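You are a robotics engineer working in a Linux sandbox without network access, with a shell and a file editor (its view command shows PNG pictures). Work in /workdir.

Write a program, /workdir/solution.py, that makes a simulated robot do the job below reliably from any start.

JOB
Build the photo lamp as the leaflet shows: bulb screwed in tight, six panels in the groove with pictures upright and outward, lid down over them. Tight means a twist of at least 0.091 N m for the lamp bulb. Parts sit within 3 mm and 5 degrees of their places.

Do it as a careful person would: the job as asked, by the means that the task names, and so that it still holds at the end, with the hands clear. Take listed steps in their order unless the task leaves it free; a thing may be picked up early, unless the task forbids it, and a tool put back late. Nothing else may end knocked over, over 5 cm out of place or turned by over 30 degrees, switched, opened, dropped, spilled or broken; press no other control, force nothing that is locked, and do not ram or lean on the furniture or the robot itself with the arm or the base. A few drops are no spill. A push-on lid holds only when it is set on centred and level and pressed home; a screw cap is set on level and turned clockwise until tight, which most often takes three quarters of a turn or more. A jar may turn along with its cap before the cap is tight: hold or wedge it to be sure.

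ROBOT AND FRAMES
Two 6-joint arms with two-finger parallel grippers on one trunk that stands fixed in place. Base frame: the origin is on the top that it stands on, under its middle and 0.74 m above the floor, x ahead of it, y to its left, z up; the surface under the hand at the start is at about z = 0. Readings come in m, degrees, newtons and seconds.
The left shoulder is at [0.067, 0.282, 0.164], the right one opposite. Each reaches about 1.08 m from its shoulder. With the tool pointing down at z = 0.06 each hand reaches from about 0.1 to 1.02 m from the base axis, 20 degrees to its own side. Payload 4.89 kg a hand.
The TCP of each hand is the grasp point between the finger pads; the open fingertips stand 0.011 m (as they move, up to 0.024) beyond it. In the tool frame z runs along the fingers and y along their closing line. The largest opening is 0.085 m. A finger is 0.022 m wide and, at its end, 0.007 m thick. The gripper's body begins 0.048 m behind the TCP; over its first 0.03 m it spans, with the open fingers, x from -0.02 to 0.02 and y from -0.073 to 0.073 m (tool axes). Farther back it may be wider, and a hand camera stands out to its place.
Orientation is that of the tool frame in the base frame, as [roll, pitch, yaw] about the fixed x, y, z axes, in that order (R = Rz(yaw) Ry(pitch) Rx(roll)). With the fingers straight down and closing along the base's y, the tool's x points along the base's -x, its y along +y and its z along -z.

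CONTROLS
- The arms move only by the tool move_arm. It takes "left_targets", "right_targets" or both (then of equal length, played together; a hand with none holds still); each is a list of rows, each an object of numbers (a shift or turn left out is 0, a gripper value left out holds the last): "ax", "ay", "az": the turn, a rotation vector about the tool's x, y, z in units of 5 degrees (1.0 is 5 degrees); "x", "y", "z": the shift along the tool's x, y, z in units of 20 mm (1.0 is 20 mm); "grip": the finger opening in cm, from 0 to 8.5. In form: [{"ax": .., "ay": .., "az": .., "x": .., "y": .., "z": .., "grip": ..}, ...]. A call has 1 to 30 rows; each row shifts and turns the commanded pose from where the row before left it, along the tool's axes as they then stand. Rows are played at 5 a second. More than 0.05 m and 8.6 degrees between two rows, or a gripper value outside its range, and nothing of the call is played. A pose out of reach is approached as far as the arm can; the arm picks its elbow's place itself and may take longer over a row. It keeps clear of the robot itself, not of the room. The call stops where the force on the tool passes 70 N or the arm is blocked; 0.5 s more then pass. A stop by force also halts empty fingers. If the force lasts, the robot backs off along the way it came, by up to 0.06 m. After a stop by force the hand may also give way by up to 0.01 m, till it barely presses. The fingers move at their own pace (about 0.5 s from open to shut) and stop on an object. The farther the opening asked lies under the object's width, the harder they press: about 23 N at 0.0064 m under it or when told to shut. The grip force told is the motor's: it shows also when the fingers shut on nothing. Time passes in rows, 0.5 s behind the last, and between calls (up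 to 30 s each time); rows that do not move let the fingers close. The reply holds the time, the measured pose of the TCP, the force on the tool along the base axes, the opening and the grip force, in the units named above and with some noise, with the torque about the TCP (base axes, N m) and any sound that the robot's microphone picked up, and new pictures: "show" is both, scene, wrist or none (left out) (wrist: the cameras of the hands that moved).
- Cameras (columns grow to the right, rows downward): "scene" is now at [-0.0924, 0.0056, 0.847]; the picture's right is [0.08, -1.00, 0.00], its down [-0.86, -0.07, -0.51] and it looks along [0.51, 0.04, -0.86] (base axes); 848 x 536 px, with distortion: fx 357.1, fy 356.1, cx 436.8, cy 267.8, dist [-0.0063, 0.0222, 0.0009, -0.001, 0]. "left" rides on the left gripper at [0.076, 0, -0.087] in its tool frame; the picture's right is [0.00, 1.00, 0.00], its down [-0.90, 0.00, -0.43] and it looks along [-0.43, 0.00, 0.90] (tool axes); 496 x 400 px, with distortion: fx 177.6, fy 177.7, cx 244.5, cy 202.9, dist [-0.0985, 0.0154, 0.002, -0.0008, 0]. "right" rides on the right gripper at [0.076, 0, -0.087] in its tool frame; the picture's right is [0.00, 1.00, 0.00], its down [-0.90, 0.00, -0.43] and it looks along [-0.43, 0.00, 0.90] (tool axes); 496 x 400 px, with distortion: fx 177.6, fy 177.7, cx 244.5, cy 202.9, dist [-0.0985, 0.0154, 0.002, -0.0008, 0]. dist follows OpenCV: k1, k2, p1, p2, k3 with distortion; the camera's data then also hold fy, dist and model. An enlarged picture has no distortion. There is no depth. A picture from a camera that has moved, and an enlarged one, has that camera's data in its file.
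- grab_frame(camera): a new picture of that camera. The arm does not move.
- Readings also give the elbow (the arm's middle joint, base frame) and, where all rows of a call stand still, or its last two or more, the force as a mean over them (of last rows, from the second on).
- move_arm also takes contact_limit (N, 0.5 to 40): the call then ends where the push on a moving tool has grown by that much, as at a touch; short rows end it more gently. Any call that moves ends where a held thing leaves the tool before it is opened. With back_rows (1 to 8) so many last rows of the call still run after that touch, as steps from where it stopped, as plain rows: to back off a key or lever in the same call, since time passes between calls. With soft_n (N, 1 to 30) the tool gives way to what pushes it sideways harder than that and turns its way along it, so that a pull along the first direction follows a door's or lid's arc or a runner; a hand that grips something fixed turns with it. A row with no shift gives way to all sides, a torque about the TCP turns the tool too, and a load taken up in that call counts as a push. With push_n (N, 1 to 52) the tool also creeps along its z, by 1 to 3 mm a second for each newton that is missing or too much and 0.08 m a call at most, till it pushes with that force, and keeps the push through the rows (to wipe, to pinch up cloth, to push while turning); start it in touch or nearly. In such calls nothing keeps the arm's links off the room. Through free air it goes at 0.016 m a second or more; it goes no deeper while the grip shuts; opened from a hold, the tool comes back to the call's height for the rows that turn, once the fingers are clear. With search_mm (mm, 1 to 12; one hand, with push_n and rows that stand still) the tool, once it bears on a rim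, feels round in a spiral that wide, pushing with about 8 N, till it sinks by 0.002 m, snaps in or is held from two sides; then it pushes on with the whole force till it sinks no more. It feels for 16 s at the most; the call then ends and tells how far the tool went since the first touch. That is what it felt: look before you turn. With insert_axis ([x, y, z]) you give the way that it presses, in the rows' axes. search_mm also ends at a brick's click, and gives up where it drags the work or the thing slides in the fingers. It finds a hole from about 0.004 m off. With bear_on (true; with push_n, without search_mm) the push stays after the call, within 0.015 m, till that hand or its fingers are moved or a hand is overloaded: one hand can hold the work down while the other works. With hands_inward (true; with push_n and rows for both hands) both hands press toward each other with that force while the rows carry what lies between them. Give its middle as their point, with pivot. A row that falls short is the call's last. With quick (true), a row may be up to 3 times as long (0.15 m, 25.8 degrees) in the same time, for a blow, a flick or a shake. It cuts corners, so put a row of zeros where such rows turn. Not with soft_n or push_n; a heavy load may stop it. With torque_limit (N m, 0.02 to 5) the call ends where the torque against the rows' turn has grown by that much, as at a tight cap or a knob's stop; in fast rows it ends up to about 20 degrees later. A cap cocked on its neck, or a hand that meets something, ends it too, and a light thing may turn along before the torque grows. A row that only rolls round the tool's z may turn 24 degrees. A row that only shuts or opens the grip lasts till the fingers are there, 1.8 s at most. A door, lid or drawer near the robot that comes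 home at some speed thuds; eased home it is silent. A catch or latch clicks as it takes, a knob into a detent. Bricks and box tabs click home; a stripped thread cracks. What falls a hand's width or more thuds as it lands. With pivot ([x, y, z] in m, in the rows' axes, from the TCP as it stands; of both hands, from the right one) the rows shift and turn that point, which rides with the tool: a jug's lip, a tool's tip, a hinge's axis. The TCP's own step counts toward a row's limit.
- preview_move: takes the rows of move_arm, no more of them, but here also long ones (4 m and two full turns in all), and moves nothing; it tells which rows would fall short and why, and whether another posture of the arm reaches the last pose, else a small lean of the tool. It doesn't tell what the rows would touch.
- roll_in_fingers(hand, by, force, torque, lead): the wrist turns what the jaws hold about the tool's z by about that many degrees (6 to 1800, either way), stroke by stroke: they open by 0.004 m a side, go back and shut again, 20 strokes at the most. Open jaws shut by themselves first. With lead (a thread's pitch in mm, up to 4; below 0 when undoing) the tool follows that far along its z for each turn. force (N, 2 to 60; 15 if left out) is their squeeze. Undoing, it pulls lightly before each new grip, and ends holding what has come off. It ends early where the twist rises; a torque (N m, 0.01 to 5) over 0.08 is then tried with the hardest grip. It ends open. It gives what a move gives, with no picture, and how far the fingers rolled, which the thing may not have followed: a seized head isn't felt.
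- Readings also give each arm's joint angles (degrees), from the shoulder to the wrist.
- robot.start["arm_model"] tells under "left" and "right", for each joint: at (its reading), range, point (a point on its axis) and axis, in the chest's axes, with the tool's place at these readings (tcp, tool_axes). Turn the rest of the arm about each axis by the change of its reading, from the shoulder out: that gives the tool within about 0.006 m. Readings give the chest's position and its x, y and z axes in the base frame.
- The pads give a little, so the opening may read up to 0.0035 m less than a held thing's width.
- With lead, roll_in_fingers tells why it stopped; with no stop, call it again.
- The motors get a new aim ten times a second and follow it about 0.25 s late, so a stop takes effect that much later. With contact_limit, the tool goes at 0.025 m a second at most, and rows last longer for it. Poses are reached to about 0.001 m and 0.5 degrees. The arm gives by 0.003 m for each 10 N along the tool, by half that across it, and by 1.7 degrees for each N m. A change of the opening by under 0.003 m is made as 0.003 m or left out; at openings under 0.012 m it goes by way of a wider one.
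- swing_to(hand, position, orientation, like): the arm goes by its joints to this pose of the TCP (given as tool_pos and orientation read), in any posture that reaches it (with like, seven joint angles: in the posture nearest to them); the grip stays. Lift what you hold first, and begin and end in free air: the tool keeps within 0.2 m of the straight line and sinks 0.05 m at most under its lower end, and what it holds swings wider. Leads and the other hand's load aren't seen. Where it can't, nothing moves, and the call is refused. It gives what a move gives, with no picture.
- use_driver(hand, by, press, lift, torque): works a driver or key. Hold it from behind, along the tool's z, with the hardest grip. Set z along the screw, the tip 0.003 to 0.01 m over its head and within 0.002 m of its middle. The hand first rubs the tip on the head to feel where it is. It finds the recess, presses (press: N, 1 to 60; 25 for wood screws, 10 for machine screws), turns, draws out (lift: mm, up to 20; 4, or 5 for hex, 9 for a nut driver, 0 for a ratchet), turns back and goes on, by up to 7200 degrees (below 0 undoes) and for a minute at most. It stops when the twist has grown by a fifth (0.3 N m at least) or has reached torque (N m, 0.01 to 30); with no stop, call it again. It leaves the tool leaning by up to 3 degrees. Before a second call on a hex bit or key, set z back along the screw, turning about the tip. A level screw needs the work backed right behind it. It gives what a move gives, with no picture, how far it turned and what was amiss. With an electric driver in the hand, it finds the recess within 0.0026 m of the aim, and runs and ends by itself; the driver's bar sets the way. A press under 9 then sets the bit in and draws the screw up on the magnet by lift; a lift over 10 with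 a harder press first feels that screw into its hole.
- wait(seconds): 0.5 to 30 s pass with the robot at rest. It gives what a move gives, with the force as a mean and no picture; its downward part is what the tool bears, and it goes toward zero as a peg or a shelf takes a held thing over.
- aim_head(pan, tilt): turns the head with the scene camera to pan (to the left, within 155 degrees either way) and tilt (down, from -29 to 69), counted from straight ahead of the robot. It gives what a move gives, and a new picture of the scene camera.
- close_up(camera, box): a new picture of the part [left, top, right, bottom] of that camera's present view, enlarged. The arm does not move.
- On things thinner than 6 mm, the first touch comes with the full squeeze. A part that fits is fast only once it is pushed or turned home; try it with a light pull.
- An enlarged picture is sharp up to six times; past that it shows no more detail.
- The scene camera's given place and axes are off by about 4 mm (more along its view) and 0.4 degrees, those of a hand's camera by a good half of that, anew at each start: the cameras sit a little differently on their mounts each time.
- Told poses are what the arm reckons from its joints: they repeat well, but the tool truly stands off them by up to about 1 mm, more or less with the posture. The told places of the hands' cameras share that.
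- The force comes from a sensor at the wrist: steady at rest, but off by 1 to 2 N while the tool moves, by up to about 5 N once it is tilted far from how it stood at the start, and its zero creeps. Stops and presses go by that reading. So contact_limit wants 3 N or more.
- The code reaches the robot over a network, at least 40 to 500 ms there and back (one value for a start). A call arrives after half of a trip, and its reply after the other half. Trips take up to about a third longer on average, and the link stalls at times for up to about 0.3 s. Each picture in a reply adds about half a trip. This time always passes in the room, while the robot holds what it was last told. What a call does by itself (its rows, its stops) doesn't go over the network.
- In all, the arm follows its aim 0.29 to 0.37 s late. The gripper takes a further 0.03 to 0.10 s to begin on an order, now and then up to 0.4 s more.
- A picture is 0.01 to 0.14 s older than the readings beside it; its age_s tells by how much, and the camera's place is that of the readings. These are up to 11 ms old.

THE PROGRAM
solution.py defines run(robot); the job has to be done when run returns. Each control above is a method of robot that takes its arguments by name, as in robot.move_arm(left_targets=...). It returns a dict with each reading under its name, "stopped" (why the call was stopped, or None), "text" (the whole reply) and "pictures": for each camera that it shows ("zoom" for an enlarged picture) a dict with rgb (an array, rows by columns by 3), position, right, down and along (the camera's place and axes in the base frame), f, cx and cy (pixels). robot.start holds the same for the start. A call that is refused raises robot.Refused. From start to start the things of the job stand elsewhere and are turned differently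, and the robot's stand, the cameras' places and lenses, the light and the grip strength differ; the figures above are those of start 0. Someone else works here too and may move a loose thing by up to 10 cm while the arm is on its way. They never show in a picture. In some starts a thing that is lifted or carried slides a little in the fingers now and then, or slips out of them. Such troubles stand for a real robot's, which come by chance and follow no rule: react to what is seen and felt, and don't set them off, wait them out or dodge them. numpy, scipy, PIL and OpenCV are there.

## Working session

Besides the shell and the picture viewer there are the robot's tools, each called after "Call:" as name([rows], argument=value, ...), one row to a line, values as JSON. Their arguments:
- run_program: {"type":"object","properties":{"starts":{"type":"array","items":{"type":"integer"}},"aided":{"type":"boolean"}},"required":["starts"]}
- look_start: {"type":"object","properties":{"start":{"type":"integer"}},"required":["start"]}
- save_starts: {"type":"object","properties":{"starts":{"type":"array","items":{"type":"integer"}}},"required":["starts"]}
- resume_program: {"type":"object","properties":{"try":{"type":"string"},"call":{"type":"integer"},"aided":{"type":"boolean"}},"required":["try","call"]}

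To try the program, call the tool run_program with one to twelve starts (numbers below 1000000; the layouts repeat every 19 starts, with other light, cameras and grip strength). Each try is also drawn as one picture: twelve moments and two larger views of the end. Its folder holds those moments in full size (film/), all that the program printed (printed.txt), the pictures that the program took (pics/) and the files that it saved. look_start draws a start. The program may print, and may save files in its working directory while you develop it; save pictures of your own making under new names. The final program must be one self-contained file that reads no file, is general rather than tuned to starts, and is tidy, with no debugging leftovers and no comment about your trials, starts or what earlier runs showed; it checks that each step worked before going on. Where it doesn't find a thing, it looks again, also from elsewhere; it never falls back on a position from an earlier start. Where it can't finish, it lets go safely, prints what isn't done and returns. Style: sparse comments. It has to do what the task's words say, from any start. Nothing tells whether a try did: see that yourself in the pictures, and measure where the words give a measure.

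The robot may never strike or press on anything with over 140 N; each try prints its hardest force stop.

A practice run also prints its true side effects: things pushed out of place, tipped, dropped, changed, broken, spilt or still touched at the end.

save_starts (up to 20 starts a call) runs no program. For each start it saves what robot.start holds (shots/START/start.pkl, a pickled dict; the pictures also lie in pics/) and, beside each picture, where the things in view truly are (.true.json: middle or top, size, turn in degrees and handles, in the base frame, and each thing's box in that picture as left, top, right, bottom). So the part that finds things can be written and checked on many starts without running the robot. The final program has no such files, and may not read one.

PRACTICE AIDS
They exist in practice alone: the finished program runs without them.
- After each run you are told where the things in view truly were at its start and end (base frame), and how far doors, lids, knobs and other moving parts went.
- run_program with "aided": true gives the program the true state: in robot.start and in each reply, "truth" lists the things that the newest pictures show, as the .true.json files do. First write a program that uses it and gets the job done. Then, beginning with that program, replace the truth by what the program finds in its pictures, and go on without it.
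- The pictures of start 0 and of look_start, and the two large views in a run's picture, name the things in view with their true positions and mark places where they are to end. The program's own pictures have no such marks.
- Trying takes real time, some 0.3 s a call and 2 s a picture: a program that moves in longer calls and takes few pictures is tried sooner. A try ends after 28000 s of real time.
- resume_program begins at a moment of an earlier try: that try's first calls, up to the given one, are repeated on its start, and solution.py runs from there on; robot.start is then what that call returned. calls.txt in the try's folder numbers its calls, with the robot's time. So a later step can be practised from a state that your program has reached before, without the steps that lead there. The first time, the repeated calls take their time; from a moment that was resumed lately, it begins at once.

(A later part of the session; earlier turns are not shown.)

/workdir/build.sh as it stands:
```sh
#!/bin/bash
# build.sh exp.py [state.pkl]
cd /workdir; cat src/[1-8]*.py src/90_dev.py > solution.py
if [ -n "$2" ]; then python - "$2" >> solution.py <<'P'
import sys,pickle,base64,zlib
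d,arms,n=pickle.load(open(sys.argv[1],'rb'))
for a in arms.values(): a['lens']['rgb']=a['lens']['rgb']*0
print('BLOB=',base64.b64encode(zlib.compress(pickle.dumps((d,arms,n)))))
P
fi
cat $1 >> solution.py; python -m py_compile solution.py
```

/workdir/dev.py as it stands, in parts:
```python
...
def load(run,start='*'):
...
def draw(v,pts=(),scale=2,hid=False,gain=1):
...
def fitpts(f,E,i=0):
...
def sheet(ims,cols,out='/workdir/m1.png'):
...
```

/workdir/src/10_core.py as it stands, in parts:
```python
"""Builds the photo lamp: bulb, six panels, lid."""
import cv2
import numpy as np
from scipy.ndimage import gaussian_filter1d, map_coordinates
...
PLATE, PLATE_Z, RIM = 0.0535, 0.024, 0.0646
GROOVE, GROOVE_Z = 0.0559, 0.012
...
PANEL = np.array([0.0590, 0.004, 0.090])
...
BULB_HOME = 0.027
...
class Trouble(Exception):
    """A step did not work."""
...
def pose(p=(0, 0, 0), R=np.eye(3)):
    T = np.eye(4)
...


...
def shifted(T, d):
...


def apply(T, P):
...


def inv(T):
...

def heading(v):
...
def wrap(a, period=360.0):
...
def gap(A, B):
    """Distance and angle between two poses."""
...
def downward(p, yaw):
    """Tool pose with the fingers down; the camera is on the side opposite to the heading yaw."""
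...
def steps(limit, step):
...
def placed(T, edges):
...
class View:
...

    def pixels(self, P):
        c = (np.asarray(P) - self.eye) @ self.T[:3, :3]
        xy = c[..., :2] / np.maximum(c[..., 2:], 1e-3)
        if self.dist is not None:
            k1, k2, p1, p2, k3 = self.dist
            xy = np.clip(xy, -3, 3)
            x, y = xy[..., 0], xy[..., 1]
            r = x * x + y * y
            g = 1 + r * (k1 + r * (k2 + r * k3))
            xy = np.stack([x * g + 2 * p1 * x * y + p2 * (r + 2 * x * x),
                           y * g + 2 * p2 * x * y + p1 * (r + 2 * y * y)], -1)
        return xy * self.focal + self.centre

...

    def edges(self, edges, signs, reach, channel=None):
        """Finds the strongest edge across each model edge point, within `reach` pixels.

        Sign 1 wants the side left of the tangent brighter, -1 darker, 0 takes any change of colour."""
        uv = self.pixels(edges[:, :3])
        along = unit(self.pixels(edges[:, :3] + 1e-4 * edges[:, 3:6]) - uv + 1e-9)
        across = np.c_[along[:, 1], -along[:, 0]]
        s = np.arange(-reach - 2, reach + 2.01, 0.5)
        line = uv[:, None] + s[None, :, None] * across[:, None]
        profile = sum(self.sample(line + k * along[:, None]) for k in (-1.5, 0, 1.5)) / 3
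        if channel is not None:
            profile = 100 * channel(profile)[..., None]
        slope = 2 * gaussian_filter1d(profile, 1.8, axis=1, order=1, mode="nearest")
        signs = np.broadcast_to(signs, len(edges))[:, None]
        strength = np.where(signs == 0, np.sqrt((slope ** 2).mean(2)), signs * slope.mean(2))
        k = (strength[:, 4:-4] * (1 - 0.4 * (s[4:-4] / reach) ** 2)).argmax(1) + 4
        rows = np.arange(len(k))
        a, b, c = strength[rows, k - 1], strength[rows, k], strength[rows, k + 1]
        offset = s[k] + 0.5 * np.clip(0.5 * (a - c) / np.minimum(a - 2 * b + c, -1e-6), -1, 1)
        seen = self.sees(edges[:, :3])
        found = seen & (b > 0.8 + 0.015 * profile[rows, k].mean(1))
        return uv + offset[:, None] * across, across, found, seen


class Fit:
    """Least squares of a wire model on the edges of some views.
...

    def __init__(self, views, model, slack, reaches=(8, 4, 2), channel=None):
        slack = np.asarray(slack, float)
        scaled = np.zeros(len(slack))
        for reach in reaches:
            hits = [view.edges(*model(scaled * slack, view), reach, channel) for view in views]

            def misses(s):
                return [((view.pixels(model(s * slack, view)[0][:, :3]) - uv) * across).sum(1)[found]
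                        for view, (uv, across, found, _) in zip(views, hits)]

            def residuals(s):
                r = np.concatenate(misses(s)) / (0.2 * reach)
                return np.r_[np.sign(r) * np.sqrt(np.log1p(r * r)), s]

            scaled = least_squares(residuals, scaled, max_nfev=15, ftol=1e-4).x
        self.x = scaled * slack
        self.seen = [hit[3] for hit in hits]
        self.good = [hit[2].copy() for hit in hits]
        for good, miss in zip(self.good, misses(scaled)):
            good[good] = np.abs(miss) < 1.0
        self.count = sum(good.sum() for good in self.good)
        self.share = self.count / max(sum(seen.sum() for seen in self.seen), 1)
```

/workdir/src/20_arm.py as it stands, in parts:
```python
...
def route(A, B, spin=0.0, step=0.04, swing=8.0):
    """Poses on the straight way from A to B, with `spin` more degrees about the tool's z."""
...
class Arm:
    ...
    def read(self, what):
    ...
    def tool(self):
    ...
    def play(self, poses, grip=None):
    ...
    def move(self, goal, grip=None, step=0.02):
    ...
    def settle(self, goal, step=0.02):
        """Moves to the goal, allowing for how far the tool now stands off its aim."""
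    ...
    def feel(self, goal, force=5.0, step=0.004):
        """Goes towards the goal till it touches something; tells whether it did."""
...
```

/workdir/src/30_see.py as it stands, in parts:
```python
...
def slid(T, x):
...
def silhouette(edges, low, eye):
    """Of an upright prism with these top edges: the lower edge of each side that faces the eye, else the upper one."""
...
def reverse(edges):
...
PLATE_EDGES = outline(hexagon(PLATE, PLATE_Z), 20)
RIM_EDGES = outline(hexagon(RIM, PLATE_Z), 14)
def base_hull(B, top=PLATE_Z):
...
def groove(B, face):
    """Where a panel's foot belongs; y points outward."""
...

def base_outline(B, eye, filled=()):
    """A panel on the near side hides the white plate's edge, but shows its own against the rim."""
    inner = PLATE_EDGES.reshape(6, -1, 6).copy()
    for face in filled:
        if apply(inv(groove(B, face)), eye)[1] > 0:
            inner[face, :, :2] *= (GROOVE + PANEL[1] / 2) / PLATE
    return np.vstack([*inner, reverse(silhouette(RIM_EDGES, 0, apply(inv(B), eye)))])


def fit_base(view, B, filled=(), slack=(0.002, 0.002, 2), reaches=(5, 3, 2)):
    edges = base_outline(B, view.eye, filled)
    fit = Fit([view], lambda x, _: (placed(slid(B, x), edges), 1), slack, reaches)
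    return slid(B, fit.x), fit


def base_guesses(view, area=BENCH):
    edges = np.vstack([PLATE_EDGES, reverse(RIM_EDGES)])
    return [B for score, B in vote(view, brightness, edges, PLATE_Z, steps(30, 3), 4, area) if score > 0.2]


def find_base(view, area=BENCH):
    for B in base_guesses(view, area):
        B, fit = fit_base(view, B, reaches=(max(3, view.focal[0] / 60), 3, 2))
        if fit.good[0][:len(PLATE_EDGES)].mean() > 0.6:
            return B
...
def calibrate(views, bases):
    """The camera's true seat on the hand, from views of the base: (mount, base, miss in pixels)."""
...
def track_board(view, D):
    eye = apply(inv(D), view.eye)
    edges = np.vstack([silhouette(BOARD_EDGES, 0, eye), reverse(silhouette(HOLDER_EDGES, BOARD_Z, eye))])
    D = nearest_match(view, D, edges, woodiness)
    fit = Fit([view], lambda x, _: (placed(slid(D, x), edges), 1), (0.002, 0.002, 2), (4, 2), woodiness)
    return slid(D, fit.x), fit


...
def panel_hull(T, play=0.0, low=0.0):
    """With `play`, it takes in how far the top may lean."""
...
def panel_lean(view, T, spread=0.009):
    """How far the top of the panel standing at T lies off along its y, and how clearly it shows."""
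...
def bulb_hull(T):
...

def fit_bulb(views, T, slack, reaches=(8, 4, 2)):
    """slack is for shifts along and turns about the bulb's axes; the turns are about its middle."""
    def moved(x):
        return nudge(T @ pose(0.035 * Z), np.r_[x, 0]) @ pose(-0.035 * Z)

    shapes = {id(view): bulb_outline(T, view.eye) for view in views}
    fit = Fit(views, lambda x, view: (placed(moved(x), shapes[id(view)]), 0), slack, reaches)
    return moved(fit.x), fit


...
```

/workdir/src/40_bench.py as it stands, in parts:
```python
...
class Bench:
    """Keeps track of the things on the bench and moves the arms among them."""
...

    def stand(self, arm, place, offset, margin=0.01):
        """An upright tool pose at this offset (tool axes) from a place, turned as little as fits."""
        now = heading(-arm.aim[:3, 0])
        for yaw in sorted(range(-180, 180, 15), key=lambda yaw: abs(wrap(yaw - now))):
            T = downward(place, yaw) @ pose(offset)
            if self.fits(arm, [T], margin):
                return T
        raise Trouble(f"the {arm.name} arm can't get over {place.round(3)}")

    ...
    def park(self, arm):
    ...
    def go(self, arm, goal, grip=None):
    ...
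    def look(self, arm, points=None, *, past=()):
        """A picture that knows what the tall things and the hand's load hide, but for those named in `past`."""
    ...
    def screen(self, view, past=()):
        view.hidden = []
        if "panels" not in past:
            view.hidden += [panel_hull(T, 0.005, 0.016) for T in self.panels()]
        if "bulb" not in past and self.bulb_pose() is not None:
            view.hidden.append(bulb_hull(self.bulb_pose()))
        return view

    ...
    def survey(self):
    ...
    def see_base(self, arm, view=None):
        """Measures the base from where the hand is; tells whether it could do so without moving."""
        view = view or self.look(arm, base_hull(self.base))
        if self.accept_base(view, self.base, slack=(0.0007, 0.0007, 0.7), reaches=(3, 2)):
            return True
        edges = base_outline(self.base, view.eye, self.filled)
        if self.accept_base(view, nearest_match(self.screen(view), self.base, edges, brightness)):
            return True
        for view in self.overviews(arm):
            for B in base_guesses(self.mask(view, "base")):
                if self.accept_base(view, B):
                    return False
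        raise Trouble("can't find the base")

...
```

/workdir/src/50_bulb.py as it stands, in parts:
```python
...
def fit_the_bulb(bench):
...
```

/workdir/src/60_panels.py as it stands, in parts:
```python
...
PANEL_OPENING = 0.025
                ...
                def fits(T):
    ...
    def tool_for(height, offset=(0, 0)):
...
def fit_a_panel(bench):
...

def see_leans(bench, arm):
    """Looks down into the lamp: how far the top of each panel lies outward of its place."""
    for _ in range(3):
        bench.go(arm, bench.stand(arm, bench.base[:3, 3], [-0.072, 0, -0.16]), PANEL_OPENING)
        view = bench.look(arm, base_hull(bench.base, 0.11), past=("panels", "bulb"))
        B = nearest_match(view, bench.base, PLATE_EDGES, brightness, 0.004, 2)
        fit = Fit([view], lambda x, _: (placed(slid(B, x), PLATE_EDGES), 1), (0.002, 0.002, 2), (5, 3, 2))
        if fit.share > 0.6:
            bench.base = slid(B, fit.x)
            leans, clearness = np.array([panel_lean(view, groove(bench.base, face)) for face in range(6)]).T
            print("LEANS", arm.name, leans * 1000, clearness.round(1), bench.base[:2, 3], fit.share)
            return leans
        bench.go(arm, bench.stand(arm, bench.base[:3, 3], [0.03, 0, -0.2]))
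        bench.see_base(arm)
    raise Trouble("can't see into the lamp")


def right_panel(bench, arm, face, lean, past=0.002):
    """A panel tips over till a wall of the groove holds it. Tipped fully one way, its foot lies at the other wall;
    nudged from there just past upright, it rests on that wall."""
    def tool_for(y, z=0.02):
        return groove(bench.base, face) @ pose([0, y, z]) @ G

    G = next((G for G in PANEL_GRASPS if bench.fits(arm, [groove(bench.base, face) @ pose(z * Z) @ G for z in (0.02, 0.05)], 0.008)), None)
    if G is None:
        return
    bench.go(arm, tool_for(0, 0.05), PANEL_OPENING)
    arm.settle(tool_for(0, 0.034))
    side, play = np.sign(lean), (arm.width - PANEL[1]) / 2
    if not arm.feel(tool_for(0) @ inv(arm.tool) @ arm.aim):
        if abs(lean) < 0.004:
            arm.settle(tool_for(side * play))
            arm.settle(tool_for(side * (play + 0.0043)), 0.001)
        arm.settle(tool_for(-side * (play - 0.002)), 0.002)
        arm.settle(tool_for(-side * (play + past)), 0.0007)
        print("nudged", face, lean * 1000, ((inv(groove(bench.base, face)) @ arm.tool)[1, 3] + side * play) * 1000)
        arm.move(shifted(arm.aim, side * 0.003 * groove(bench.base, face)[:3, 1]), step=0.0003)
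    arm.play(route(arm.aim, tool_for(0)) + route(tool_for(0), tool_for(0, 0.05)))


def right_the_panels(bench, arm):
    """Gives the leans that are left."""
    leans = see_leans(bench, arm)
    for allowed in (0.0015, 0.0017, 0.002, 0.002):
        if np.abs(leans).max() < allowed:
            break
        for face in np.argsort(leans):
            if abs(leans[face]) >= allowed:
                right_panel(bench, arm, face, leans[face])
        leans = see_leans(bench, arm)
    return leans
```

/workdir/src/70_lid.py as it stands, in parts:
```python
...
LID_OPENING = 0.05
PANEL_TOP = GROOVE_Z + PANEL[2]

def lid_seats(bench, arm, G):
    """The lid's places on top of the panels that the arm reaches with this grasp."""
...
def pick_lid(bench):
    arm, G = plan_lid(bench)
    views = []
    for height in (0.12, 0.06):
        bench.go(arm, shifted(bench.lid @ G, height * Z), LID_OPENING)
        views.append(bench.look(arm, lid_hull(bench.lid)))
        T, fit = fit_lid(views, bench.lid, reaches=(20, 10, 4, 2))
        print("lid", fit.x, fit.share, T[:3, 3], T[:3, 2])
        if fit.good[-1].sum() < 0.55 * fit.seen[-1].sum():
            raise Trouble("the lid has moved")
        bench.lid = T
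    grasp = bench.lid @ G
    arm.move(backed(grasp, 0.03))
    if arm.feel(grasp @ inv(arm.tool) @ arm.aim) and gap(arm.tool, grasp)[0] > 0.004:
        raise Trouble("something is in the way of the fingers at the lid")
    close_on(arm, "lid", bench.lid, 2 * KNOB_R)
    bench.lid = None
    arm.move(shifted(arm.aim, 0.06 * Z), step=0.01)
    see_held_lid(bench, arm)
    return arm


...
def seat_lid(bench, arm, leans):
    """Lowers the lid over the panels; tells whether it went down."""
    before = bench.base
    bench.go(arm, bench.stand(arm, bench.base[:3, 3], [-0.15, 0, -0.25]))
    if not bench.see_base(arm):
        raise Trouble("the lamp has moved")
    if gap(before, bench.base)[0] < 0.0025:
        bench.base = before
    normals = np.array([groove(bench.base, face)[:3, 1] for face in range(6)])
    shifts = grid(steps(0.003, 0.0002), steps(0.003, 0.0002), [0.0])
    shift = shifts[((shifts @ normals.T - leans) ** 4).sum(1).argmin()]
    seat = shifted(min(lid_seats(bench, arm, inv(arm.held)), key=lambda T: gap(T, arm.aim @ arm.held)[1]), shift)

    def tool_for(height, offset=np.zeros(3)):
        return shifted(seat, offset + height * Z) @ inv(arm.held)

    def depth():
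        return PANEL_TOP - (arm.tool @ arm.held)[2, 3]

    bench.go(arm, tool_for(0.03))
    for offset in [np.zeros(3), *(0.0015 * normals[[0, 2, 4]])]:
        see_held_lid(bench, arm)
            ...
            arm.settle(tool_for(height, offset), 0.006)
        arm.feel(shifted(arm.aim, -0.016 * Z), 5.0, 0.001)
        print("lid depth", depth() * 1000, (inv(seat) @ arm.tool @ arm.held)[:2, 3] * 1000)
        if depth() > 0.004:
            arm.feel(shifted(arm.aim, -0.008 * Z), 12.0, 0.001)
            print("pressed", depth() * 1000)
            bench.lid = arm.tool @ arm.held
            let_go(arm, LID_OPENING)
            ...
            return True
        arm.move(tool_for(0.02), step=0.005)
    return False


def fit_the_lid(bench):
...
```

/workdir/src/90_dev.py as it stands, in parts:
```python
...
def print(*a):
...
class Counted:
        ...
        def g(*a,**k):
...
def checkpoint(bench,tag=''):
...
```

```bash
cd /workdir
python - <<'E'
s=open('src/10_core.py').read()
s=s.replace("import cv2\n","import copy\n\nimport cv2\n")
s=s.replace('''    def pixels(self, P):''','''    def through(self, channel):
        """The same view in one channel."""
        view = copy.copy(self)
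        view.rgb = 100 * channel(cv2.GaussianBlur(self.rgb, (0, 0), 0.7))[..., None]
        return view

    def pixels(self, P):''')
s=s.replace("def edges(self, edges, signs, reach, channel=None):","def edges(self, edges, signs, reach):")
s=s.replace('''        if channel is not None:
            profile = 100 * channel(profile)[..., None]
''','')
s=s.replace("reaches=(8, 4, 2), channel=None):","reaches=(8, 4, 2)):").replace("view), reach, channel) for","view), reach) for")
open('src/10_core.py','w').write(s)
s=open('src/30_see.py').read()
s=s.replace("Fit([view], lambda x, _: (placed(slid(D, x), edges), 1), (0.002, 0.002, 2), (4, 2), woodiness)","Fit([view.through(woodiness)], lambda x, _: (placed(slid(D, x), edges), 1), (0.002, 0.002, 2), (4, 2))")
a=s.index('def base_outline');b=s.index('def base_guesses')
s=s[:a]+'''def base_outline(B, eye, filled=()):
    """Its edges, and which of them lie against the inside of a panel. A panel on the near side shows its own edge."""
    edges = np.vstack([PLATE_EDGES, reverse(silhouette(RIM_EDGES, 0, apply(inv(B), eye)))])
    walled = np.zeros(len(edges), bool)
    for face in filled:
        side = slice(20 * face, 20 * face + 20)
        if apply(inv(groove(B, face)), eye)[1] > 0:
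            edges[side, :2] *= (GROOVE + PANEL[1] / 2) / PLATE
        else:
            walled[side] = True
    return edges, walled


def fit_base(view, B, filled=(), slack=(0.002, 0.002, 2), reaches=(5, 3, 2)):
    """Shadows blur the corner between plate and panel, but their hues differ."""
    edges, walled = base_outline(B, view.eye, filled)
    parts = {view: edges[~walled]}
    if walled.any():
        parts[view.through(woodiness)] = reverse(edges[walled])
    fit = Fit(list(parts), lambda x, view: (placed(slid(B, x), parts[view]), 1), slack, reaches)
    return slid(B, fit.x), fit


'''+s[b:]
open('src/30_see.py','w').write(s)
s=open('src/40_bench.py').read()
s=s.replace("edges = base_outline(self.base, view.eye, self.filled)","edges = base_outline(self.base, view.eye, self.filled)[0]")
s=s.replace('''    def stand(self, arm, place, offset, margin=0.01):
        """An upright tool pose at this offset (tool axes) from a place, turned as little as fits."""
        now = heading(-arm.aim[:3, 0])
        for yaw in sorted(range(-180, 180, 15), key=lambda yaw: abs(wrap(yaw - now))):
            T = downward(place, yaw) @ pose(offset)
            if self.fits(arm, [T], margin):
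''','''    def stand(self, arm, place, offset, swing=0):
        """An upright tool pose at this offset (tool axes) from a place, turned by about `swing` from the present one."""
        wish = heading(-arm.aim[:3, 0]) + swing
        for yaw in sorted(range(-180, 180, 15), key=lambda yaw: abs(wrap(yaw - wish))):
            T = downward(place, yaw) @ pose(offset)
            if self.fits(arm, [T], 0.01):
''')
open('src/40_bench.py','w').write(s)
s=open('src/60_panels.py').read()
a=s.index('def see_leans');b=s.index('def right_panel')
s=s[:a]+'''def see_leans(bench, arm, swing=0):
    """Looks down into the lamp: how far the top of each panel lies outward of its place."""
    for _ in range(3):
        bench.go(arm, bench.stand(arm, bench.base[:3, 3], [-0.072, 0, -0.16], swing), PANEL_OPENING)
        view = bench.look(arm, base_hull(bench.base, 0.11))
        before = bench.base
        if bench.see_base(arm, view) and gap(before, bench.base)[0] < 0.006:
            view.hidden = []
            leans, clearness = np.array([panel_lean(view, groove(bench.base, face)) for face in range(6)]).T
            print("LEANS", arm.name, leans * 1000, clearness.round(1), bench.base[:2, 3])
            return leans
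    raise Trouble("can't see into the lamp")


'''+s[b:]
s=s.replace("lean, past=0.002):","lean, past):")
a=s.index('def right_the_panels')
s=s[:a]+'''def right_the_panels(bench, arm):
    """Gives the leans that are left. A last look from the opposite side evens out the camera's errors."""
    leans = see_leans(bench, arm)
    for past, allowed in ((0.0008, 0.0016), (0.0012, 0.0018), (0.0016, 0.002), (0.001, 0.0022), (0.0018, 0.0024)):
        if np.abs(leans).max() < allowed:
            break
        for face in np.argsort(leans):
            if abs(leans[face]) >= allowed:
                right_panel(bench, arm, face, leans[face], past)
        leans = see_leans(bench, arm)
    first = bench.base
    leans = (leans + see_leans(bench, arm, 180)) / 2
    bench.base = shifted(bench.base, (first - bench.base)[:3, 3] / 2)
    return leans


'''
open('src/60_panels.py','w').write(s)
s=open('src/70_lid.py').read()
a=s.index('    before = bench.base\n');b=s.index('    normals =')
s=s[:a]+s[b:]
s=s.replace("steps(0.003, 0.0002), steps(0.003, 0.0002)","steps(0.002, 0.0002), steps(0.002, 0.0002)")
s=s.replace("seat = shifted(min(lid_seats(bench, arm, inv(arm.held)), key=lambda T: gap(T, arm.aim @ arm.held)[1]), shift)","seat = min(lid_seats(bench, arm, inv(arm.held)), key=lambda T: gap(T, arm.aim @ arm.held)[1])")
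s=s.replace("for offset in [np.zeros(3), *(0.0015 * normals[[0, 2, 4]])]:","for offset in [shift, *(shift + 0.0015 * normals[[0, 2, 4]])]:")
s=s.replace('''        arm.feel(shifted(arm.aim, -0.016 * Z), 5.0, 0.001)
''','''        if not arm.feel(shifted(arm.aim, -0.016 * Z), 5.0, 0.001):
            break
''')
s=s.replace('''        if depth() > 0.004:
            arm.feel(shifted(arm.aim, -0.008 * Z), 12.0, 0.001)
            print("pressed", depth() * 1000)
''','''        if depth() > LID_DEPTH - 0.0025:
            arm.settle(tool_for(0.002 - LID_DEPTH), 0.001)
            arm.feel(shifted(arm.aim, -0.008 * Z), 12.0, 0.001)
            print("pressed", depth() * 1000, (inv(seat) @ arm.tool @ arm.held)[:2, 3] * 1000)
''')
s=s.replace('''        arm.move(tool_for(0.02), step=0.005)
    return False''','''        arm.move(tool_for(0.02), step=0.005)
    arm.move(tool_for(0.04), step=0.005)
    return False''')
s=s.replace("    arm.move(shifted(arm.aim, 0.06 * Z), step=0.01)\n    see_held_lid","    arm.play(route(arm.aim, shifted(arm.aim, 0.03 * Z), step=0.01) + route(shifted(arm.aim, 0.03 * Z), shifted(arm.aim, 0.125 * Z), step=0.02))\n    see_held_lid")
s=s.replace("PANEL_TOP = GROOVE_Z + PANEL[2]","PANEL_TOP, LID_DEPTH = GROOVE_Z + PANEL[2], 0.008")
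open('src/70_lid.py','w').write(s)
E
cat > exp.py <<'E'
def run(robot):
    robot=Counted(robot);b=Bench(robot)
    try:
        b.survey();b.calibrate(b.right);b.calibrate(b.left);checkpoint(b,'calibrated')
        fit_the_bulb(b);checkpoint(b,'bulb')
        for k in range(6):
            fit_a_panel(b);checkpoint(b,'panel')
        fit_the_lid(b);checkpoint(b,'lid')
        b.park(b.left);b.park(b.right);print('DONE')
    except Exception:
        print('FAIL',traceback.format_exc().replace('\n',' ')[-500:])
        for a in (b.left,b.right): b.look(a)
E
./build.sh exp.py; cat > t5.py <<'E'
from dev import *
for i,w in enumerate(load(14)[:27]+load(18)):
    B=w.state['base'];F=w.state['filled']
    if np.linalg.norm(w.tool[:2,3]-B[:2,3])>.09: continue
    w.hidden=[panel_hull(groove(B,k),.005,.016) for k in F]+[bulb_hull(B@pose(BULB_HOME*Z))]
    B2,f=fit_base(w,B,F,slack=(0.0007, 0.0007, 0.7), reaches=(3, 2))
    print(i,len(F),(B2[:2,3]*1000).round(1),round(heading(B2[:3,0]),1),round(f.share,2),[(g.sum(),s.sum()) for g,s in zip(f.good,f.seen)])
E
python t5.py
```

```text
3 0 [283.2 -44.4] 9.9 0.85 [(158, 186)]
4 0 [282.8 -44.3] 9.9 0.91 [(108, 119)]
7 1 [282.8 -45.1] 9.9 0.87 [(129, 148)]
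8 1 [282.8 -44.9] 9.9 0.92 [(74, 80)]
11 2 [282.7 -43.8] 9.9 0.85 [(104, 124), (12, 12)]
12 2 [282.5 -43.8] 9.9 0.97 [(112, 115), (1, 1)]
15 3 [282.  -44.9] 9.9 0.89 [(81, 93), (20, 20)]
16 3 [282.2 -44.5] 9.8 0.95 [(38, 41), (20, 20)]
19 4 [281.9 -44.5] 9.9 0.94 [(56, 62), (40, 40)]
20 4 [281.5 -44.4] 9.8 0.94 [(25, 28), (22, 22)]
23 5 [281.7 -44.4] 10.1 0.76 [(24, 31), (36, 48)]
24 5 [281.6 -44.9] 10.0 0.8 [(22, 30), (22, 25)]
25 5 [281.9 -44.5] 9.9 0.8 [(23, 30), (18, 21)]
26 6 [281.9 -45.1] 10.3 0.8 [(0, 0), (4, 5)]
27 6 [281.8 -44.7] 9.9 0.0 [(0, 0), (0, 0)]
28 6 [281.4 -44.6] 10.3 1.0 [(0, 0), (12, 12)]
29 6 [282.4 -44.6] 9.9 0.94 [(25, 30), (48, 48)]
30 6 [281.6 -44.7] 10.3 1.0 [(0, 0), (13, 13)]
31 6 [282.6 -44.5] 9.9 0.89 [(25, 30), (55, 60)]
32 6 [282.7 -44.4] 9.8 0.0 [(0, 0), (0, 0)]
33 6 [282.5 -44.5] 9.8 0.93 [(25, 30), (56, 57)]
```

```bash
cd /workdir; sed -i 's/panel_hull(T, 0.005, 0.016)/panel_hull(T, 0.005, 0.021)/' src/40_bench.py; sed -i 's/.005,.016/.005,.021/' t5.py; python t5.py | tail -12; ./build.sh exp.py
```

```text
20 4 [281.5 -44.4] 9.7 0.9 [(43, 49), (22, 23)]
23 5 [281.8 -44.4] 10.1 0.83 [(38, 45), (47, 58)]
24 5 [282.1 -44.8] 10.1 0.71 [(35, 50), (18, 25)]
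25 5 [282.4 -44.5] 9.9 0.69 [(32, 50), (18, 22)]
26 6 [282.4 -45.3] 9.9 0.74 [(0, 0), (54, 73)]
27 6 [282.3 -43.6] 10.0 1.0 [(0, 0), (91, 91)]
28 6 [281.3 -44.5] 10.1 0.98 [(0, 0), (79, 81)]
29 6 [282.4 -44.6] 9.8 0.92 [(27, 35), (61, 61)]
30 6 [281.3 -44.5] 10.0 0.92 [(0, 0), (70, 76)]
31 6 [282.6 -44.4] 9.8 0.86 [(45, 62), (62, 62)]
32 6 [281.1 -44.4] 10.0 0.83 [(0, 0), (62, 75)]
33 6 [282.5 -44.4] 9.9 0.83 [(32, 50), (61, 62)]
```

Call:
run_program(starts=[0,1,2,3,5,6,7,8])

```text
start 0: the program ran to its end; ended at 36 s after 23 calls; force stops 0; side effects: none; picture: runs/019_start0/film.png
truly, at the start (base frame, m): photo lamp base middle [0.227, 0.008, 0.02], turned -19.0 degrees; photo panel middle [0.142, 0.278, 0.054], turned -92.0 degrees; photo panel middle [0.194, 0.276, 0.054], turned -92.0 degrees; photo panel middle [0.252, 0.274, 0.054], turned -92.0 degrees; photo panel middle [0.138, 0.178, 0.054], turned -92.0 degrees; photo panel middle [0.19, 0.176, 0.054], turned -92.0 degrees; photo panel middle [0.248, 0.174, 0.054], turned -92.0 degrees; photo lamp lid middle [0.153, -0.249, 0.026], turned -4.0 degrees; lamp bulb middle [0.142, -0.13, 0.043], turned -89.0 degrees; photo lamp leaflet middle [0.489, -0.004, 0.133], turned -83.0 degrees; panel board middle [0.193, 0.226, 0.012], turned -92.0 degrees; lid board middle [0.188, -0.224, 0.012], turned -89.0 degrees
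truly, at the end (base frame, m): photo lamp base middle [0.227, 0.008, 0.02], turned -19.0 degrees; photo panel middle [0.142, 0.278, 0.054], turned -92.0 degrees; photo panel middle [0.194, 0.276, 0.054], turned -92.0 degrees; photo panel middle [0.252, 0.274, 0.054], turned -92.0 degrees; photo panel middle [0.138, 0.178, 0.054], turned -92.0 degrees; photo panel middle [0.19, 0.176, 0.054], turned -92.0 degrees; photo panel middle [0.248, 0.174, 0.054], turned -92.0 degrees; photo lamp lid middle [0.153, -0.249, 0.026], turned -4.0 degrees; lamp bulb middle [0.142, -0.13, 0.043], turned -89.0 degrees; photo lamp leaflet middle [0.489, -0.004, 0.133], turned -83.0 degrees; folded cleaning cloth middle [0.84, 0.41, 0.13], turned 180.0 degrees; lid board middle [0.188, -0.224, 0.012], turned -89.0 degrees; ultrasonic bath plug middle [0.987, 0.265, 0.26], turned -180.0 degrees

start 1: the program ran to its end; ended at 41 s after 23 calls; force stops 0; side effects: none; picture: runs/019_start1/film.png
truly, at the start (base frame, m): photo lamp base middle [0.271, -0.186, 0.02], turned 146.0 degrees; photo panel middle [0.189, 0.077, 0.054], turned -92.0 degrees; photo panel middle [0.242, 0.075, 0.054], turned -92.0 degrees; photo panel middle [0.299, 0.073, 0.054], turned -92.0 degrees; photo panel middle [0.186, -0.023, 0.054], turned -92.0 degrees; photo panel middle [0.238, -0.025, 0.054], turned -92.0 degrees; photo panel middle [0.295, -0.027, 0.054], turned -92.0 degrees; photo lamp lid middle [0.229, -0.521, 0.026], turned -73.0 degrees; photo lamp leaflet middle [0.495, -0.088, 0.133], turned -92.0 degrees; folded cleaning cloth middle [0.89, 0.21, 0.13], turned 180.0 degrees; panel board middle [0.24, 0.025, 0.012], turned -92.0 degrees; lid board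 middle [0.222, -0.423, 0.012], turned -92.0 degrees
truly, at the end (base frame, m): photo lamp base middle [0.271, -0.186, 0.02], turned 146.0 degrees; photo panel middle [0.189, 0.077, 0.054], turned -92.0 degrees; photo panel middle [0.242, 0.075, 0.054], turned -92.0 degrees; photo panel middle [0.299, 0.073, 0.054], turned -92.0 degrees; photo panel middle [0.186, -0.023, 0.054], turned -92.0 degrees; photo panel middle [0.238, -0.025, 0.054], turned -92.0 degrees; photo panel middle [0.295, -0.027, 0.054], turned -92.0 degrees; photo lamp lid middle [0.229, -0.521, 0.026], turned -73.0 degrees; lamp bulb middle [0.18, -0.326, 0.043], turned -92.0 degrees; photo lamp leaflet middle [0.495, -0.088, 0.133], turned -92.0 degrees; folded cleaning cloth middle [0.89, 0.21, 0.13], turned 180.0 degrees; panel board middle [0.24, 0.025, 0.012], turned -92.0 degrees; lid board middle [0.222, -0.423, 0.012], turned -92.0 degrees

start 2: the program ran to its end; ended at 51 s after 23 calls; force stops 0; side effects: none; picture: runs/019_start2/film.png
truly, at the start (base frame, m): photo lamp base middle [0.29, -0.136, 0.02], turned 83.0 degrees; photo panel middle [0.174, 0.134, 0.054], turned -88.0 degrees; photo panel middle [0.226, 0.136, 0.054], turned -88.0 degrees; photo panel middle [0.283, 0.139, 0.054], turned -88.0 degrees; photo panel middle [0.178, 0.034, 0.054], turned -88.0 degrees; photo panel middle [0.23, 0.037, 0.054], turned -88.0 degrees; photo panel middle [0.288, 0.039, 0.054], turned -88.0 degrees; photo lamp lid middle [0.232, -0.482, 0.026], turned 81.0 degrees; folded cleaning cloth middle [0.89, 0.26, 0.13], turned 180.0 degrees; photo lamp leaflet middle [0.526, -0.219, 0.133], turned -93.0 degrees
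truly, at the end (base frame, m): photo lamp base middle [0.29, -0.136, 0.02], turned 83.0 degrees; photo panel middle [0.174, 0.134, 0.054], turned -88.0 degrees; photo panel middle [0.226, 0.136, 0.054], turned -88.0 degrees; photo panel middle [0.283, 0.139, 0.054], turned -88.0 degrees; photo panel middle [0.178, 0.034, 0.054], turned -88.0 degrees; photo panel middle [0.23, 0.037, 0.054], turned -88.0 degrees; photo panel middle [0.288, 0.039, 0.054], turned -88.0 degrees; photo lamp lid middle [0.232, -0.482, 0.026], turned 81.0 degrees; lamp bulb middle [0.178, -0.34, 0.022], turned 52.0 degrees; photo lamp leaflet middle [0.526, -0.219, 0.133], turned -93.0 degrees; folded cleaning cloth middle [0.89, 0.26, 0.13], turned 180.0 degrees; lid board middle [0.225, -0.392, 0.012], turned -100.0 degrees

start 3: the program ran to its end; ended at 38 s after 23 calls; force stops 0; side effects: none; picture: runs/019_start3/film.png
truly, at the start (base frame, m): photo lamp base middle [0.299, -0.077, 0.02], turned -79.0 degrees; photo panel middle [0.217, 0.176, 0.054], turned -87.0 degrees; photo panel middle [0.27, 0.18, 0.054], turned -87.0 degrees; photo panel middle [0.327, 0.183, 0.054], turned -87.0 degrees; photo panel middle [0.223, 0.076, 0.054], turned -87.0 degrees; photo panel middle [0.276, 0.08, 0.054], turned -87.0 degrees; photo panel middle [0.333, 0.083, 0.054], turned -87.0 degrees; photo lamp lid middle [0.322, -0.426, 0.026], turned 25.0 degrees; lamp bulb middle [0.34, -0.248, 0.022], turned -125.0 degrees; photo lamp leaflet middle [0.559, -0.203, 0.133], turned -90.0 degrees; panel board middle [0.273, 0.13, 0.012], turned -87.0 degrees; lid board middle [0.3, -0.325, 0.012], turned -93.0 degrees
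truly, at the end (base frame, m): photo lamp base middle [0.299, -0.077, 0.02], turned -79.0 degrees; photo panel middle [0.217, 0.176, 0.054], turned -87.0 degrees; photo panel middle [0.27, 0.18, 0.054], turned -87.0 degrees; photo panel middle [0.327, 0.183, 0.054], turned -87.0 degrees; photo panel middle [0.223, 0.076, 0.054], turned -87.0 degrees; photo panel middle [0.276, 0.08, 0.054], turned -87.0 degrees; photo panel middle [0.333, 0.083, 0.054], turned -87.0 degrees; photo lamp lid middle [0.322, -0.426, 0.026], turned 25.0 degrees; lamp bulb middle [0.34, -0.248, 0.022], turned -125.0 degrees; photo lamp leaflet middle [0.559, -0.203, 0.133], turned -90.0 degrees; lid board middle [0.3, -0.325, 0.012], turned -93.0 degrees; folded cleaning cloth middle [0.94, 0.31, 0.13], turned 180.0 degrees

start 5: the program ran to its end; ended at 70 s after 32 calls; force stops 0; side effects: none; picture: runs/019_start5/film.png
truly, at the start (base frame, m): photo lamp base middle [0.284, -0.032, 0.02], turned -21.0 degrees; photo panel middle [0.187, 0.225, 0.054], turned -90.0 degrees; photo panel middle [0.24, 0.225, 0.054], turned -90.0 degrees; photo panel middle [0.297, 0.225, 0.054], turned -90.0 degrees; photo panel middle [0.187, 0.125, 0.054], turned -90.0 degrees; photo panel middle [0.24, 0.125, 0.054], turned -90.0 degrees; photo panel middle [0.297, 0.125, 0.054], turned -90.0 degrees; photo lamp lid middle [0.283, -0.308, 0.026], turned -21.0 degrees; lamp bulb middle [0.222, -0.172, 0.022], turned -7.0 degrees; photo lamp leaflet middle [0.508, -0.052, 0.133], turned -87.0 degrees; lid board middle [0.24, -0.27, 0.012], turned -90.0 degrees; panel board middle [0.24, 0.175, 0.012], turned -90.0 degrees; folded cleaning cloth middle [0.89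, 0.36, 0.13], turned 180.0 degrees
truly, at the end (base frame, m): photo lamp base middle [0.284, -0.032, 0.02], turned -21.0 degrees; photo panel middle [0.187, 0.225, 0.054], turned -90.0 degrees; photo panel middle [0.24, 0.225, 0.054], turned -90.0 degrees; photo panel middle [0.297, 0.225, 0.054], turned -90.0 degrees; photo panel middle [0.187, 0.125, 0.054], turned -90.0 degrees; photo panel middle [0.24, 0.125, 0.054], turned -90.0 degrees; photo panel middle [0.297, 0.125, 0.054], turned -90.0 degrees; photo lamp lid middle [0.283, -0.308, 0.026], turned -21.0 degrees; lamp bulb middle [0.222, -0.172, 0.022], turned -7.0 degrees; photo lamp leaflet middle [0.508, -0.052, 0.133], turned -87.0 degrees; lid board middle [0.24, -0.27, 0.012], turned -90.0 degrees

start 6: the program ran to its end; ended at 576 s after 275 calls; force stops 0; side effects: none; picture: runs/019_start6/film.png
truly, at the start (base frame, m): photo lamp base middle [0.29, -0.003, 0.02], turned -88.0 degrees; photo panel middle [0.242, 0.25, 0.054], turned -88.0 degrees; photo panel middle [0.295, 0.251, 0.054], turned -88.0 degrees; photo panel middle [0.352, 0.253, 0.054], turned -88.0 degrees; photo panel middle [0.246, 0.15, 0.054], turned -88.0 degrees; photo panel middle [0.298, 0.151, 0.054], turned -88.0 degrees; photo panel middle [0.356, 0.153, 0.054], turned -88.0 degrees; photo lamp lid middle [0.243, -0.31, 0.024], turned -123.0 degrees; lamp bulb middle [0.284, -0.19, 0.022], turned -113.0 degrees; photo lamp leaflet middle [0.578, -0.023, 0.133], turned -96.0 degrees; folded cleaning cloth middle [0.94, 0.41, 0.13], turned 180.0 degrees; lid board middle [0.314, -0.233, 0.012], turned -96.0 degrees; panel board middle [0.297, 0.201, 0.012], turned -88.0 degrees
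truly, at the end (base frame, m): photo lamp base middle [0.291, -0.004, 0.02], turned -90.0 degrees; photo panel middle [0.347, -0.004, 0.057], turned 90.0 degrees; photo panel middle [0.318, 0.045, 0.057], turned 150.0 degrees; photo panel middle [0.261, 0.045, 0.057], turned -150.0 degrees; photo panel middle [0.318, -0.051, 0.057], turned 30.0 degrees; photo panel middle [0.262, -0.052, 0.057], turned -29.0 degrees; photo panel middle [0.234, -0.005, 0.057], turned -90.0 degrees; photo lamp lid middle [0.243, -0.31, 0.024], turned -123.0 degrees; lamp bulb middle [0.291, -0.004, 0.06], turned 101.0 degrees; lid board middle [0.314, -0.233, 0.012], turned -96.0 degrees; photo lamp leaflet middle [0.578, -0.023, 0.133], turned -96.0 degrees; folded cleaning cloth middle [0.94, 0.41, 0.13], turned 180.0 degrees

start 7: the program ran to its end; ended at 39 s after 23 calls; force stops 0; side effects: none; picture: runs/019_start7/film.png
truly, at the start (base frame, m): photo lamp base middle [0.302, -0.086, 0.02], turned -134.0 degrees; photo panel middle [0.234, 0.18, 0.054], turned -87.0 degrees; photo panel middle [0.287, 0.183, 0.054], turned -87.0 degrees; photo panel middle [0.344, 0.186, 0.054], turned -87.0 degrees; photo panel middle [0.24, 0.08, 0.054], turned -87.0 degrees; photo panel middle [0.293, 0.083, 0.054], turned -87.0 degrees; photo panel middle [0.35, 0.086, 0.054], turned -87.0 degrees; photo lamp lid middle [0.324, -0.369, 0.026], turned 85.0 degrees; lamp bulb middle [0.342, -0.225, 0.022], turned 140.0 degrees; photo lamp leaflet middle [0.539, -0.033, 0.133], turned -88.0 degrees; lid board middle [0.284, -0.314, 0.012], turned -99.0 degrees; panel board middle [0.29, 0.133, 0.012], turned -87.0 degrees
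truly, at the end (base frame, m): photo lamp base middle [0.302, -0.086, 0.02], turned -134.0 degrees; photo panel middle [0.234, 0.18, 0.054], turned -87.0 degrees; photo panel middle [0.287, 0.183, 0.054], turned -87.0 degrees; photo panel middle [0.344, 0.186, 0.054], turned -87.0 degrees; photo panel middle [0.24, 0.08, 0.054], turned -87.0 degrees; photo panel middle [0.293, 0.083, 0.054], turned -87.0 degrees; photo panel middle [0.35, 0.086, 0.054], turned -87.0 degrees; photo lamp lid middle [0.324, -0.369, 0.026], turned 85.0 degrees; lamp bulb middle [0.342, -0.225, 0.022], turned 140.0 degrees; lid board middle [0.284, -0.314, 0.012], turned -99.0 degrees; photo lamp leaflet middle [0.539, -0.033, 0.133], turned -88.0 degrees; folded cleaning cloth middle [0.94, 0.31, 0.13], turned 180.0 degrees

start 8: the program ran to its end; ended at 40 s after 25 calls; force stops 0; side effects: none; picture: runs/019_start8/film.png
truly, at the start (base frame, m): photo lamp base middle [0.339, -0.134, 0.02], turned -7.0 degrees; photo panel middle [0.217, 0.112, 0.054], turned -80.0 degrees; photo panel middle [0.269, 0.121, 0.054], turned -80.0 degrees; photo panel middle [0.326, 0.131, 0.054], turned -80.0 degrees; photo panel middle [0.235, 0.014, 0.054], turned -80.0 degrees; photo panel middle [0.287, 0.023, 0.054], turned -80.0 degrees; photo panel middle [0.343, 0.033, 0.054], turned -80.0 degrees; photo lamp lid middle [0.298, -0.474, 0.026], turned -52.0 degrees; lamp bulb middle [0.278, -0.333, 0.022], turned -129.0 degrees; photo lamp leaflet middle [0.571, -0.18, 0.133], turned -97.0 degrees; lid board middle [0.308, -0.407, 0.012], turned -70.0 degrees; panel board middle [0.278, 0.072, 0.012], turned -80.0 degrees
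truly, at the end (base frame, m): photo lamp base middle [0.339, -0.134, 0.02], turned -7.0 degrees; photo panel middle [0.217, 0.112, 0.054], turned -80.0 degrees; photo panel middle [0.269, 0.121, 0.054], turned -80.0 degrees; photo panel middle [0.326, 0.131, 0.054], turned -80.0 degrees; photo panel middle [0.235, 0.014, 0.054], turned -80.0 degrees; photo panel middle [0.287, 0.023, 0.054], turned -80.0 degrees; photo panel middle [0.343, 0.033, 0.054], turned -80.0 degrees; photo lamp lid middle [0.298, -0.474, 0.026], turned -52.0 degrees; lamp bulb middle [0.278, -0.333, 0.022], turned -129.0 degrees; photo lamp leaflet middle [0.571, -0.18, 0.133], turned -97.0 degrees; lid board middle [0.308, -0.407, 0.012], turned -70.0 degrees; folded cleaning cloth middle [0.94, 0.26, 0.13], turned 180.0 degrees; panel board middle [0.278, 0.072, 0.012], turned -80.0 degrees
```

```bash
cd /workdir; for d in runs/019_*; do echo $d; grep -E "calibrated|FAIL" $d/out.txt | cut -c1-700 | sed 's/^FAIL.*\(.\{230\}\)$/FAIL \1/'; done
```

```text
runs/019_start0
FAIL librated')                ~~~~~~~~~~~^^^^^^^^^   File "solution.py", line 1049, in calibrate     raise Trouble(f"can't calibrate the {arm.name} camera on the base") <run_path>.Trouble: can't calibrate the right camera on the base 
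runs/019_start1
FAIL librated')                ~~~~~~~~~~~^^^^^^^^^   File "solution.py", line 1049, in calibrate     raise Trouble(f"can't calibrate the {arm.name} camera on the base") <run_path>.Trouble: can't calibrate the right camera on the base 
runs/019_start2
FAIL librated')                ~~~~~~~~~~~^^^^^^^^^   File "solution.py", line 1049, in calibrate     raise Trouble(f"can't calibrate the {arm.name} camera on the base") <run_path>.Trouble: can't calibrate the right camera on the base 
runs/019_start3
FAIL librated')                ~~~~~~~~~~~^^^^^^^^^   File "solution.py", line 1049, in calibrate     raise Trouble(f"can't calibrate the {arm.name} camera on the base") <run_path>.Trouble: can't calibrate the right camera on the base 
runs/019_start5
calibrated right [-0.0009 -0.0023 -0.0014 -0.2343  0.4317 -0.5413] [ 0.2832 -0.032   0.    ] -20.327122860605908 0.31197737492659594
FAIL                             ~~~~~~~~~~~^^^^^^^^   File "solution.py", line 1049, in calibrate     raise Trouble(f"can't calibrate the {arm.name} camera on the base") <run_path>.Trouble: can't calibrate the left camera on the base 
runs/019_start6
calibrated right [-0.0006  0.001  -0.0003 -0.086   0.0123  0.1477] [ 0.2901 -0.0037  0.    ] -28.24012713366784 0.1290412905162995
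calibrated left [-0.0031 -0.0005  0.0011 -0.0522  0.4431  0.0872] [ 0.2896 -0.0032  0.    ] -28.0574283888011 0.21246003095354135
CHECKPOINT 22 calibrated
FAIL on(arm, "lid", bench.lid, 2 * KNOB_R)     ~~~~~~~~^^^^^^^^^^^^^^^^^^^^^^^^^^^^^^^^^^^   File "solution.py", line 1065, in close_on     raise Trouble(f"the fingers missed the {name}") <run_path>.Trouble: the fingers missed the lid 
runs/019_start7
FAIL librated')                ~~~~~~~~~~~^^^^^^^^^   File "solution.py", line 1049, in calibrate     raise Trouble(f"can't calibrate the {arm.name} camera on the base") <run_path>.Trouble: can't calibrate the right camera on the base 
runs/019_start8
FAIL librated')                ~~~~~~~~~~~^^^^^^^^^   File "solution.py", line 1049, in calibrate     raise Trouble(f"can't calibrate the {arm.name} camera on the base") <run_path>.Trouble: can't calibrate the right camera on the base 
```

```bash
cd /workdir; cat > t5.py <<'E'
from dev import *
ims=[]
for s in (0,1,3,7):
    W=load(19,s)
    for w in W[1:3]:
        B=w.state['base']
        G=base_guesses(w,(B[:3,3],.11))
        print(s,w.hand,w.focal,len(G),B[:2,3])
        B2,f=fit_base(w,G[0] if G else B,reaches=(max(3, w.focal[0] / 60), 3, 2));E=placed(B2,base_outline(B,w.eye)[0])
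        print('  ',B2[:2,3],f.good[0][:120].mean(),f.seen[0][:120].mean(),f.share)
        ims.append(draw(w,fitpts(f,E),scale=1,hid=True))
sheet(ims,4)
E
python t5.py; head -30 runs/019_start3/out.txt | cut -c1-150
```

```text
0 right [616.7 616.7] 1 [0.2247 0.0109]
   [0.2273 0.0096] 0.3333333333333333 1.0 0.3333333333333333
0 right [177.6 177.7] 1 [0.2247 0.0109]
   [0.2247 0.0115] 1.0 1.0 1.0
1 right [652.5 652.5] 1 [ 0.2733 -0.1883]
   [ 0.272  -0.1876] 0.3333333333333333 1.0 0.25
1 right [177.6 177.7] 1 [ 0.2733 -0.1883]
   [ 0.2735 -0.1889] 1.0 1.0 0.7843137254901961
3 right [651.9 651.9] 1 [ 0.2998 -0.0799]
   [ 0.2975 -0.0778] 0.3333333333333333 1.0 0.2647058823529412
3 right [177.6 177.7] 1 [ 0.2998 -0.0799]
   [ 0.2997 -0.0799] 1.0 1.0 0.9068627450980392
7 right [678.2 678.2] 1 [ 0.2986 -0.0865]
   [ 0.3027 -0.0854] 0.3416666666666667 1.0 0.3333333333333333
7 right [177.6 177.7] 1 [ 0.2986 -0.0865]
   [ 0.2988 -0.086 ] 1.0 1.0 0.8431372549019608
  #1 go l t 1.2 [0.5193, 0.2125, 0.3802] err [0.2 0.3 0.2] [0. 0. 0.] F [-0.9, -0.3, -0.1] T -0.01 w 0.085 0.1  
  #2 go r t 2.1 [0.5189, -0.2133, 0.3795] err [-0.3  0.  -0.5] [-0.  -0.1 -0. ] F [-0.6, -0.7, -0.5] T 0.0 w 0.085 0.0  
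  #3 go l t 4.5 [0.6, 0.2799, 0.3801] err [ 0.  -0.1  0.1] [-0.1  0.1 -0. ] F [-0.5, -1.6, -0.1] T 0.01 w 0.085 0.0  
  #4 go r t 6.3 [0.33, -0.2002, 0.35] err [ 0.  -0.2  0. ] [-0.  -0.1 -0.1] F [0.3, -0.4, 0.6] T 0.01 w 0.085 0.1  
  look 0 right
  #6 go r t 11.6 [0.3026, -0.0601, 0.1704] err [-0.3  0.   0.4] [-0.1  0.2  0.2] F [-0.1, -0.4, 0.4] T 0.01 w 0.085 0.0  
  look 1 right
  #8 go r t 15.2 [0.3299, -0.2002, 0.3496] err [-0.1 -0.2 -0.4] [-0.1 -0.   0.2] F [-0.2, 0.2, -0.1] T 0.01 w 0.085 0.0  
  look 2 right
  #10 go r t 18.9 [0.3024, -0.0597, 0.1704] err [-0.4  0.5  0.4] [-0.2  0.  -0.1] F [-1.0, -0.6, 0.1] T 0.01 w 0.085 0.2  
  look 3 right
  #12 go r t 22.5 [0.3302, -0.1996, 0.3491] err [ 0.2  0.4 -0.9] [-0.2 -0.1 -0. ] F [0.2, -0.1, -0.1] T -0.01 w 0.085 0.1  
  look 4 right
  #14 go r t 26.3 [0.3023, -0.0605, 0.1702] err [-0.5 -0.3  0.2] [-0.2  0.1 -0. ] F [-0.5, -0.1, -0.3] T 0.02 w 0.085 0.1  
  look 5 right
  #16 go r t 29.8 [0.3292, -0.1999, 0.35] err [-0.8  0.1  0. ] [-0.  -0.2 -0. ] F [-0.6, -0.3, -0.5] T 0.0 w 0.085 0.0  
  look 6 right
  #18 go r t 33.6 [0.3024, -0.0597, 0.1704] err [-0.5  0.7  0.4] [-0.2  0.2  0.2] F [-0.4, -0.7, 0.3] T 0.01 w 0.085 0.1  
  look 7 right
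  #20 go r t 37.3 [0.3295, -0.1996, 0.35] err [-0.5  0.4  0. ] [ 0.1 -0.1  0. ] F [-0.5, -0.6, -0.4] T 0.0 w 0.085 0.1  
  look 8 right
FAIL Traceback (most recent call last):   File "solution.py", line 1580, in run     b.survey();b.calibrate(b.right);b.calibrate(b.left);checkpoint(b,'
  look 9 left
  look 10 right
```

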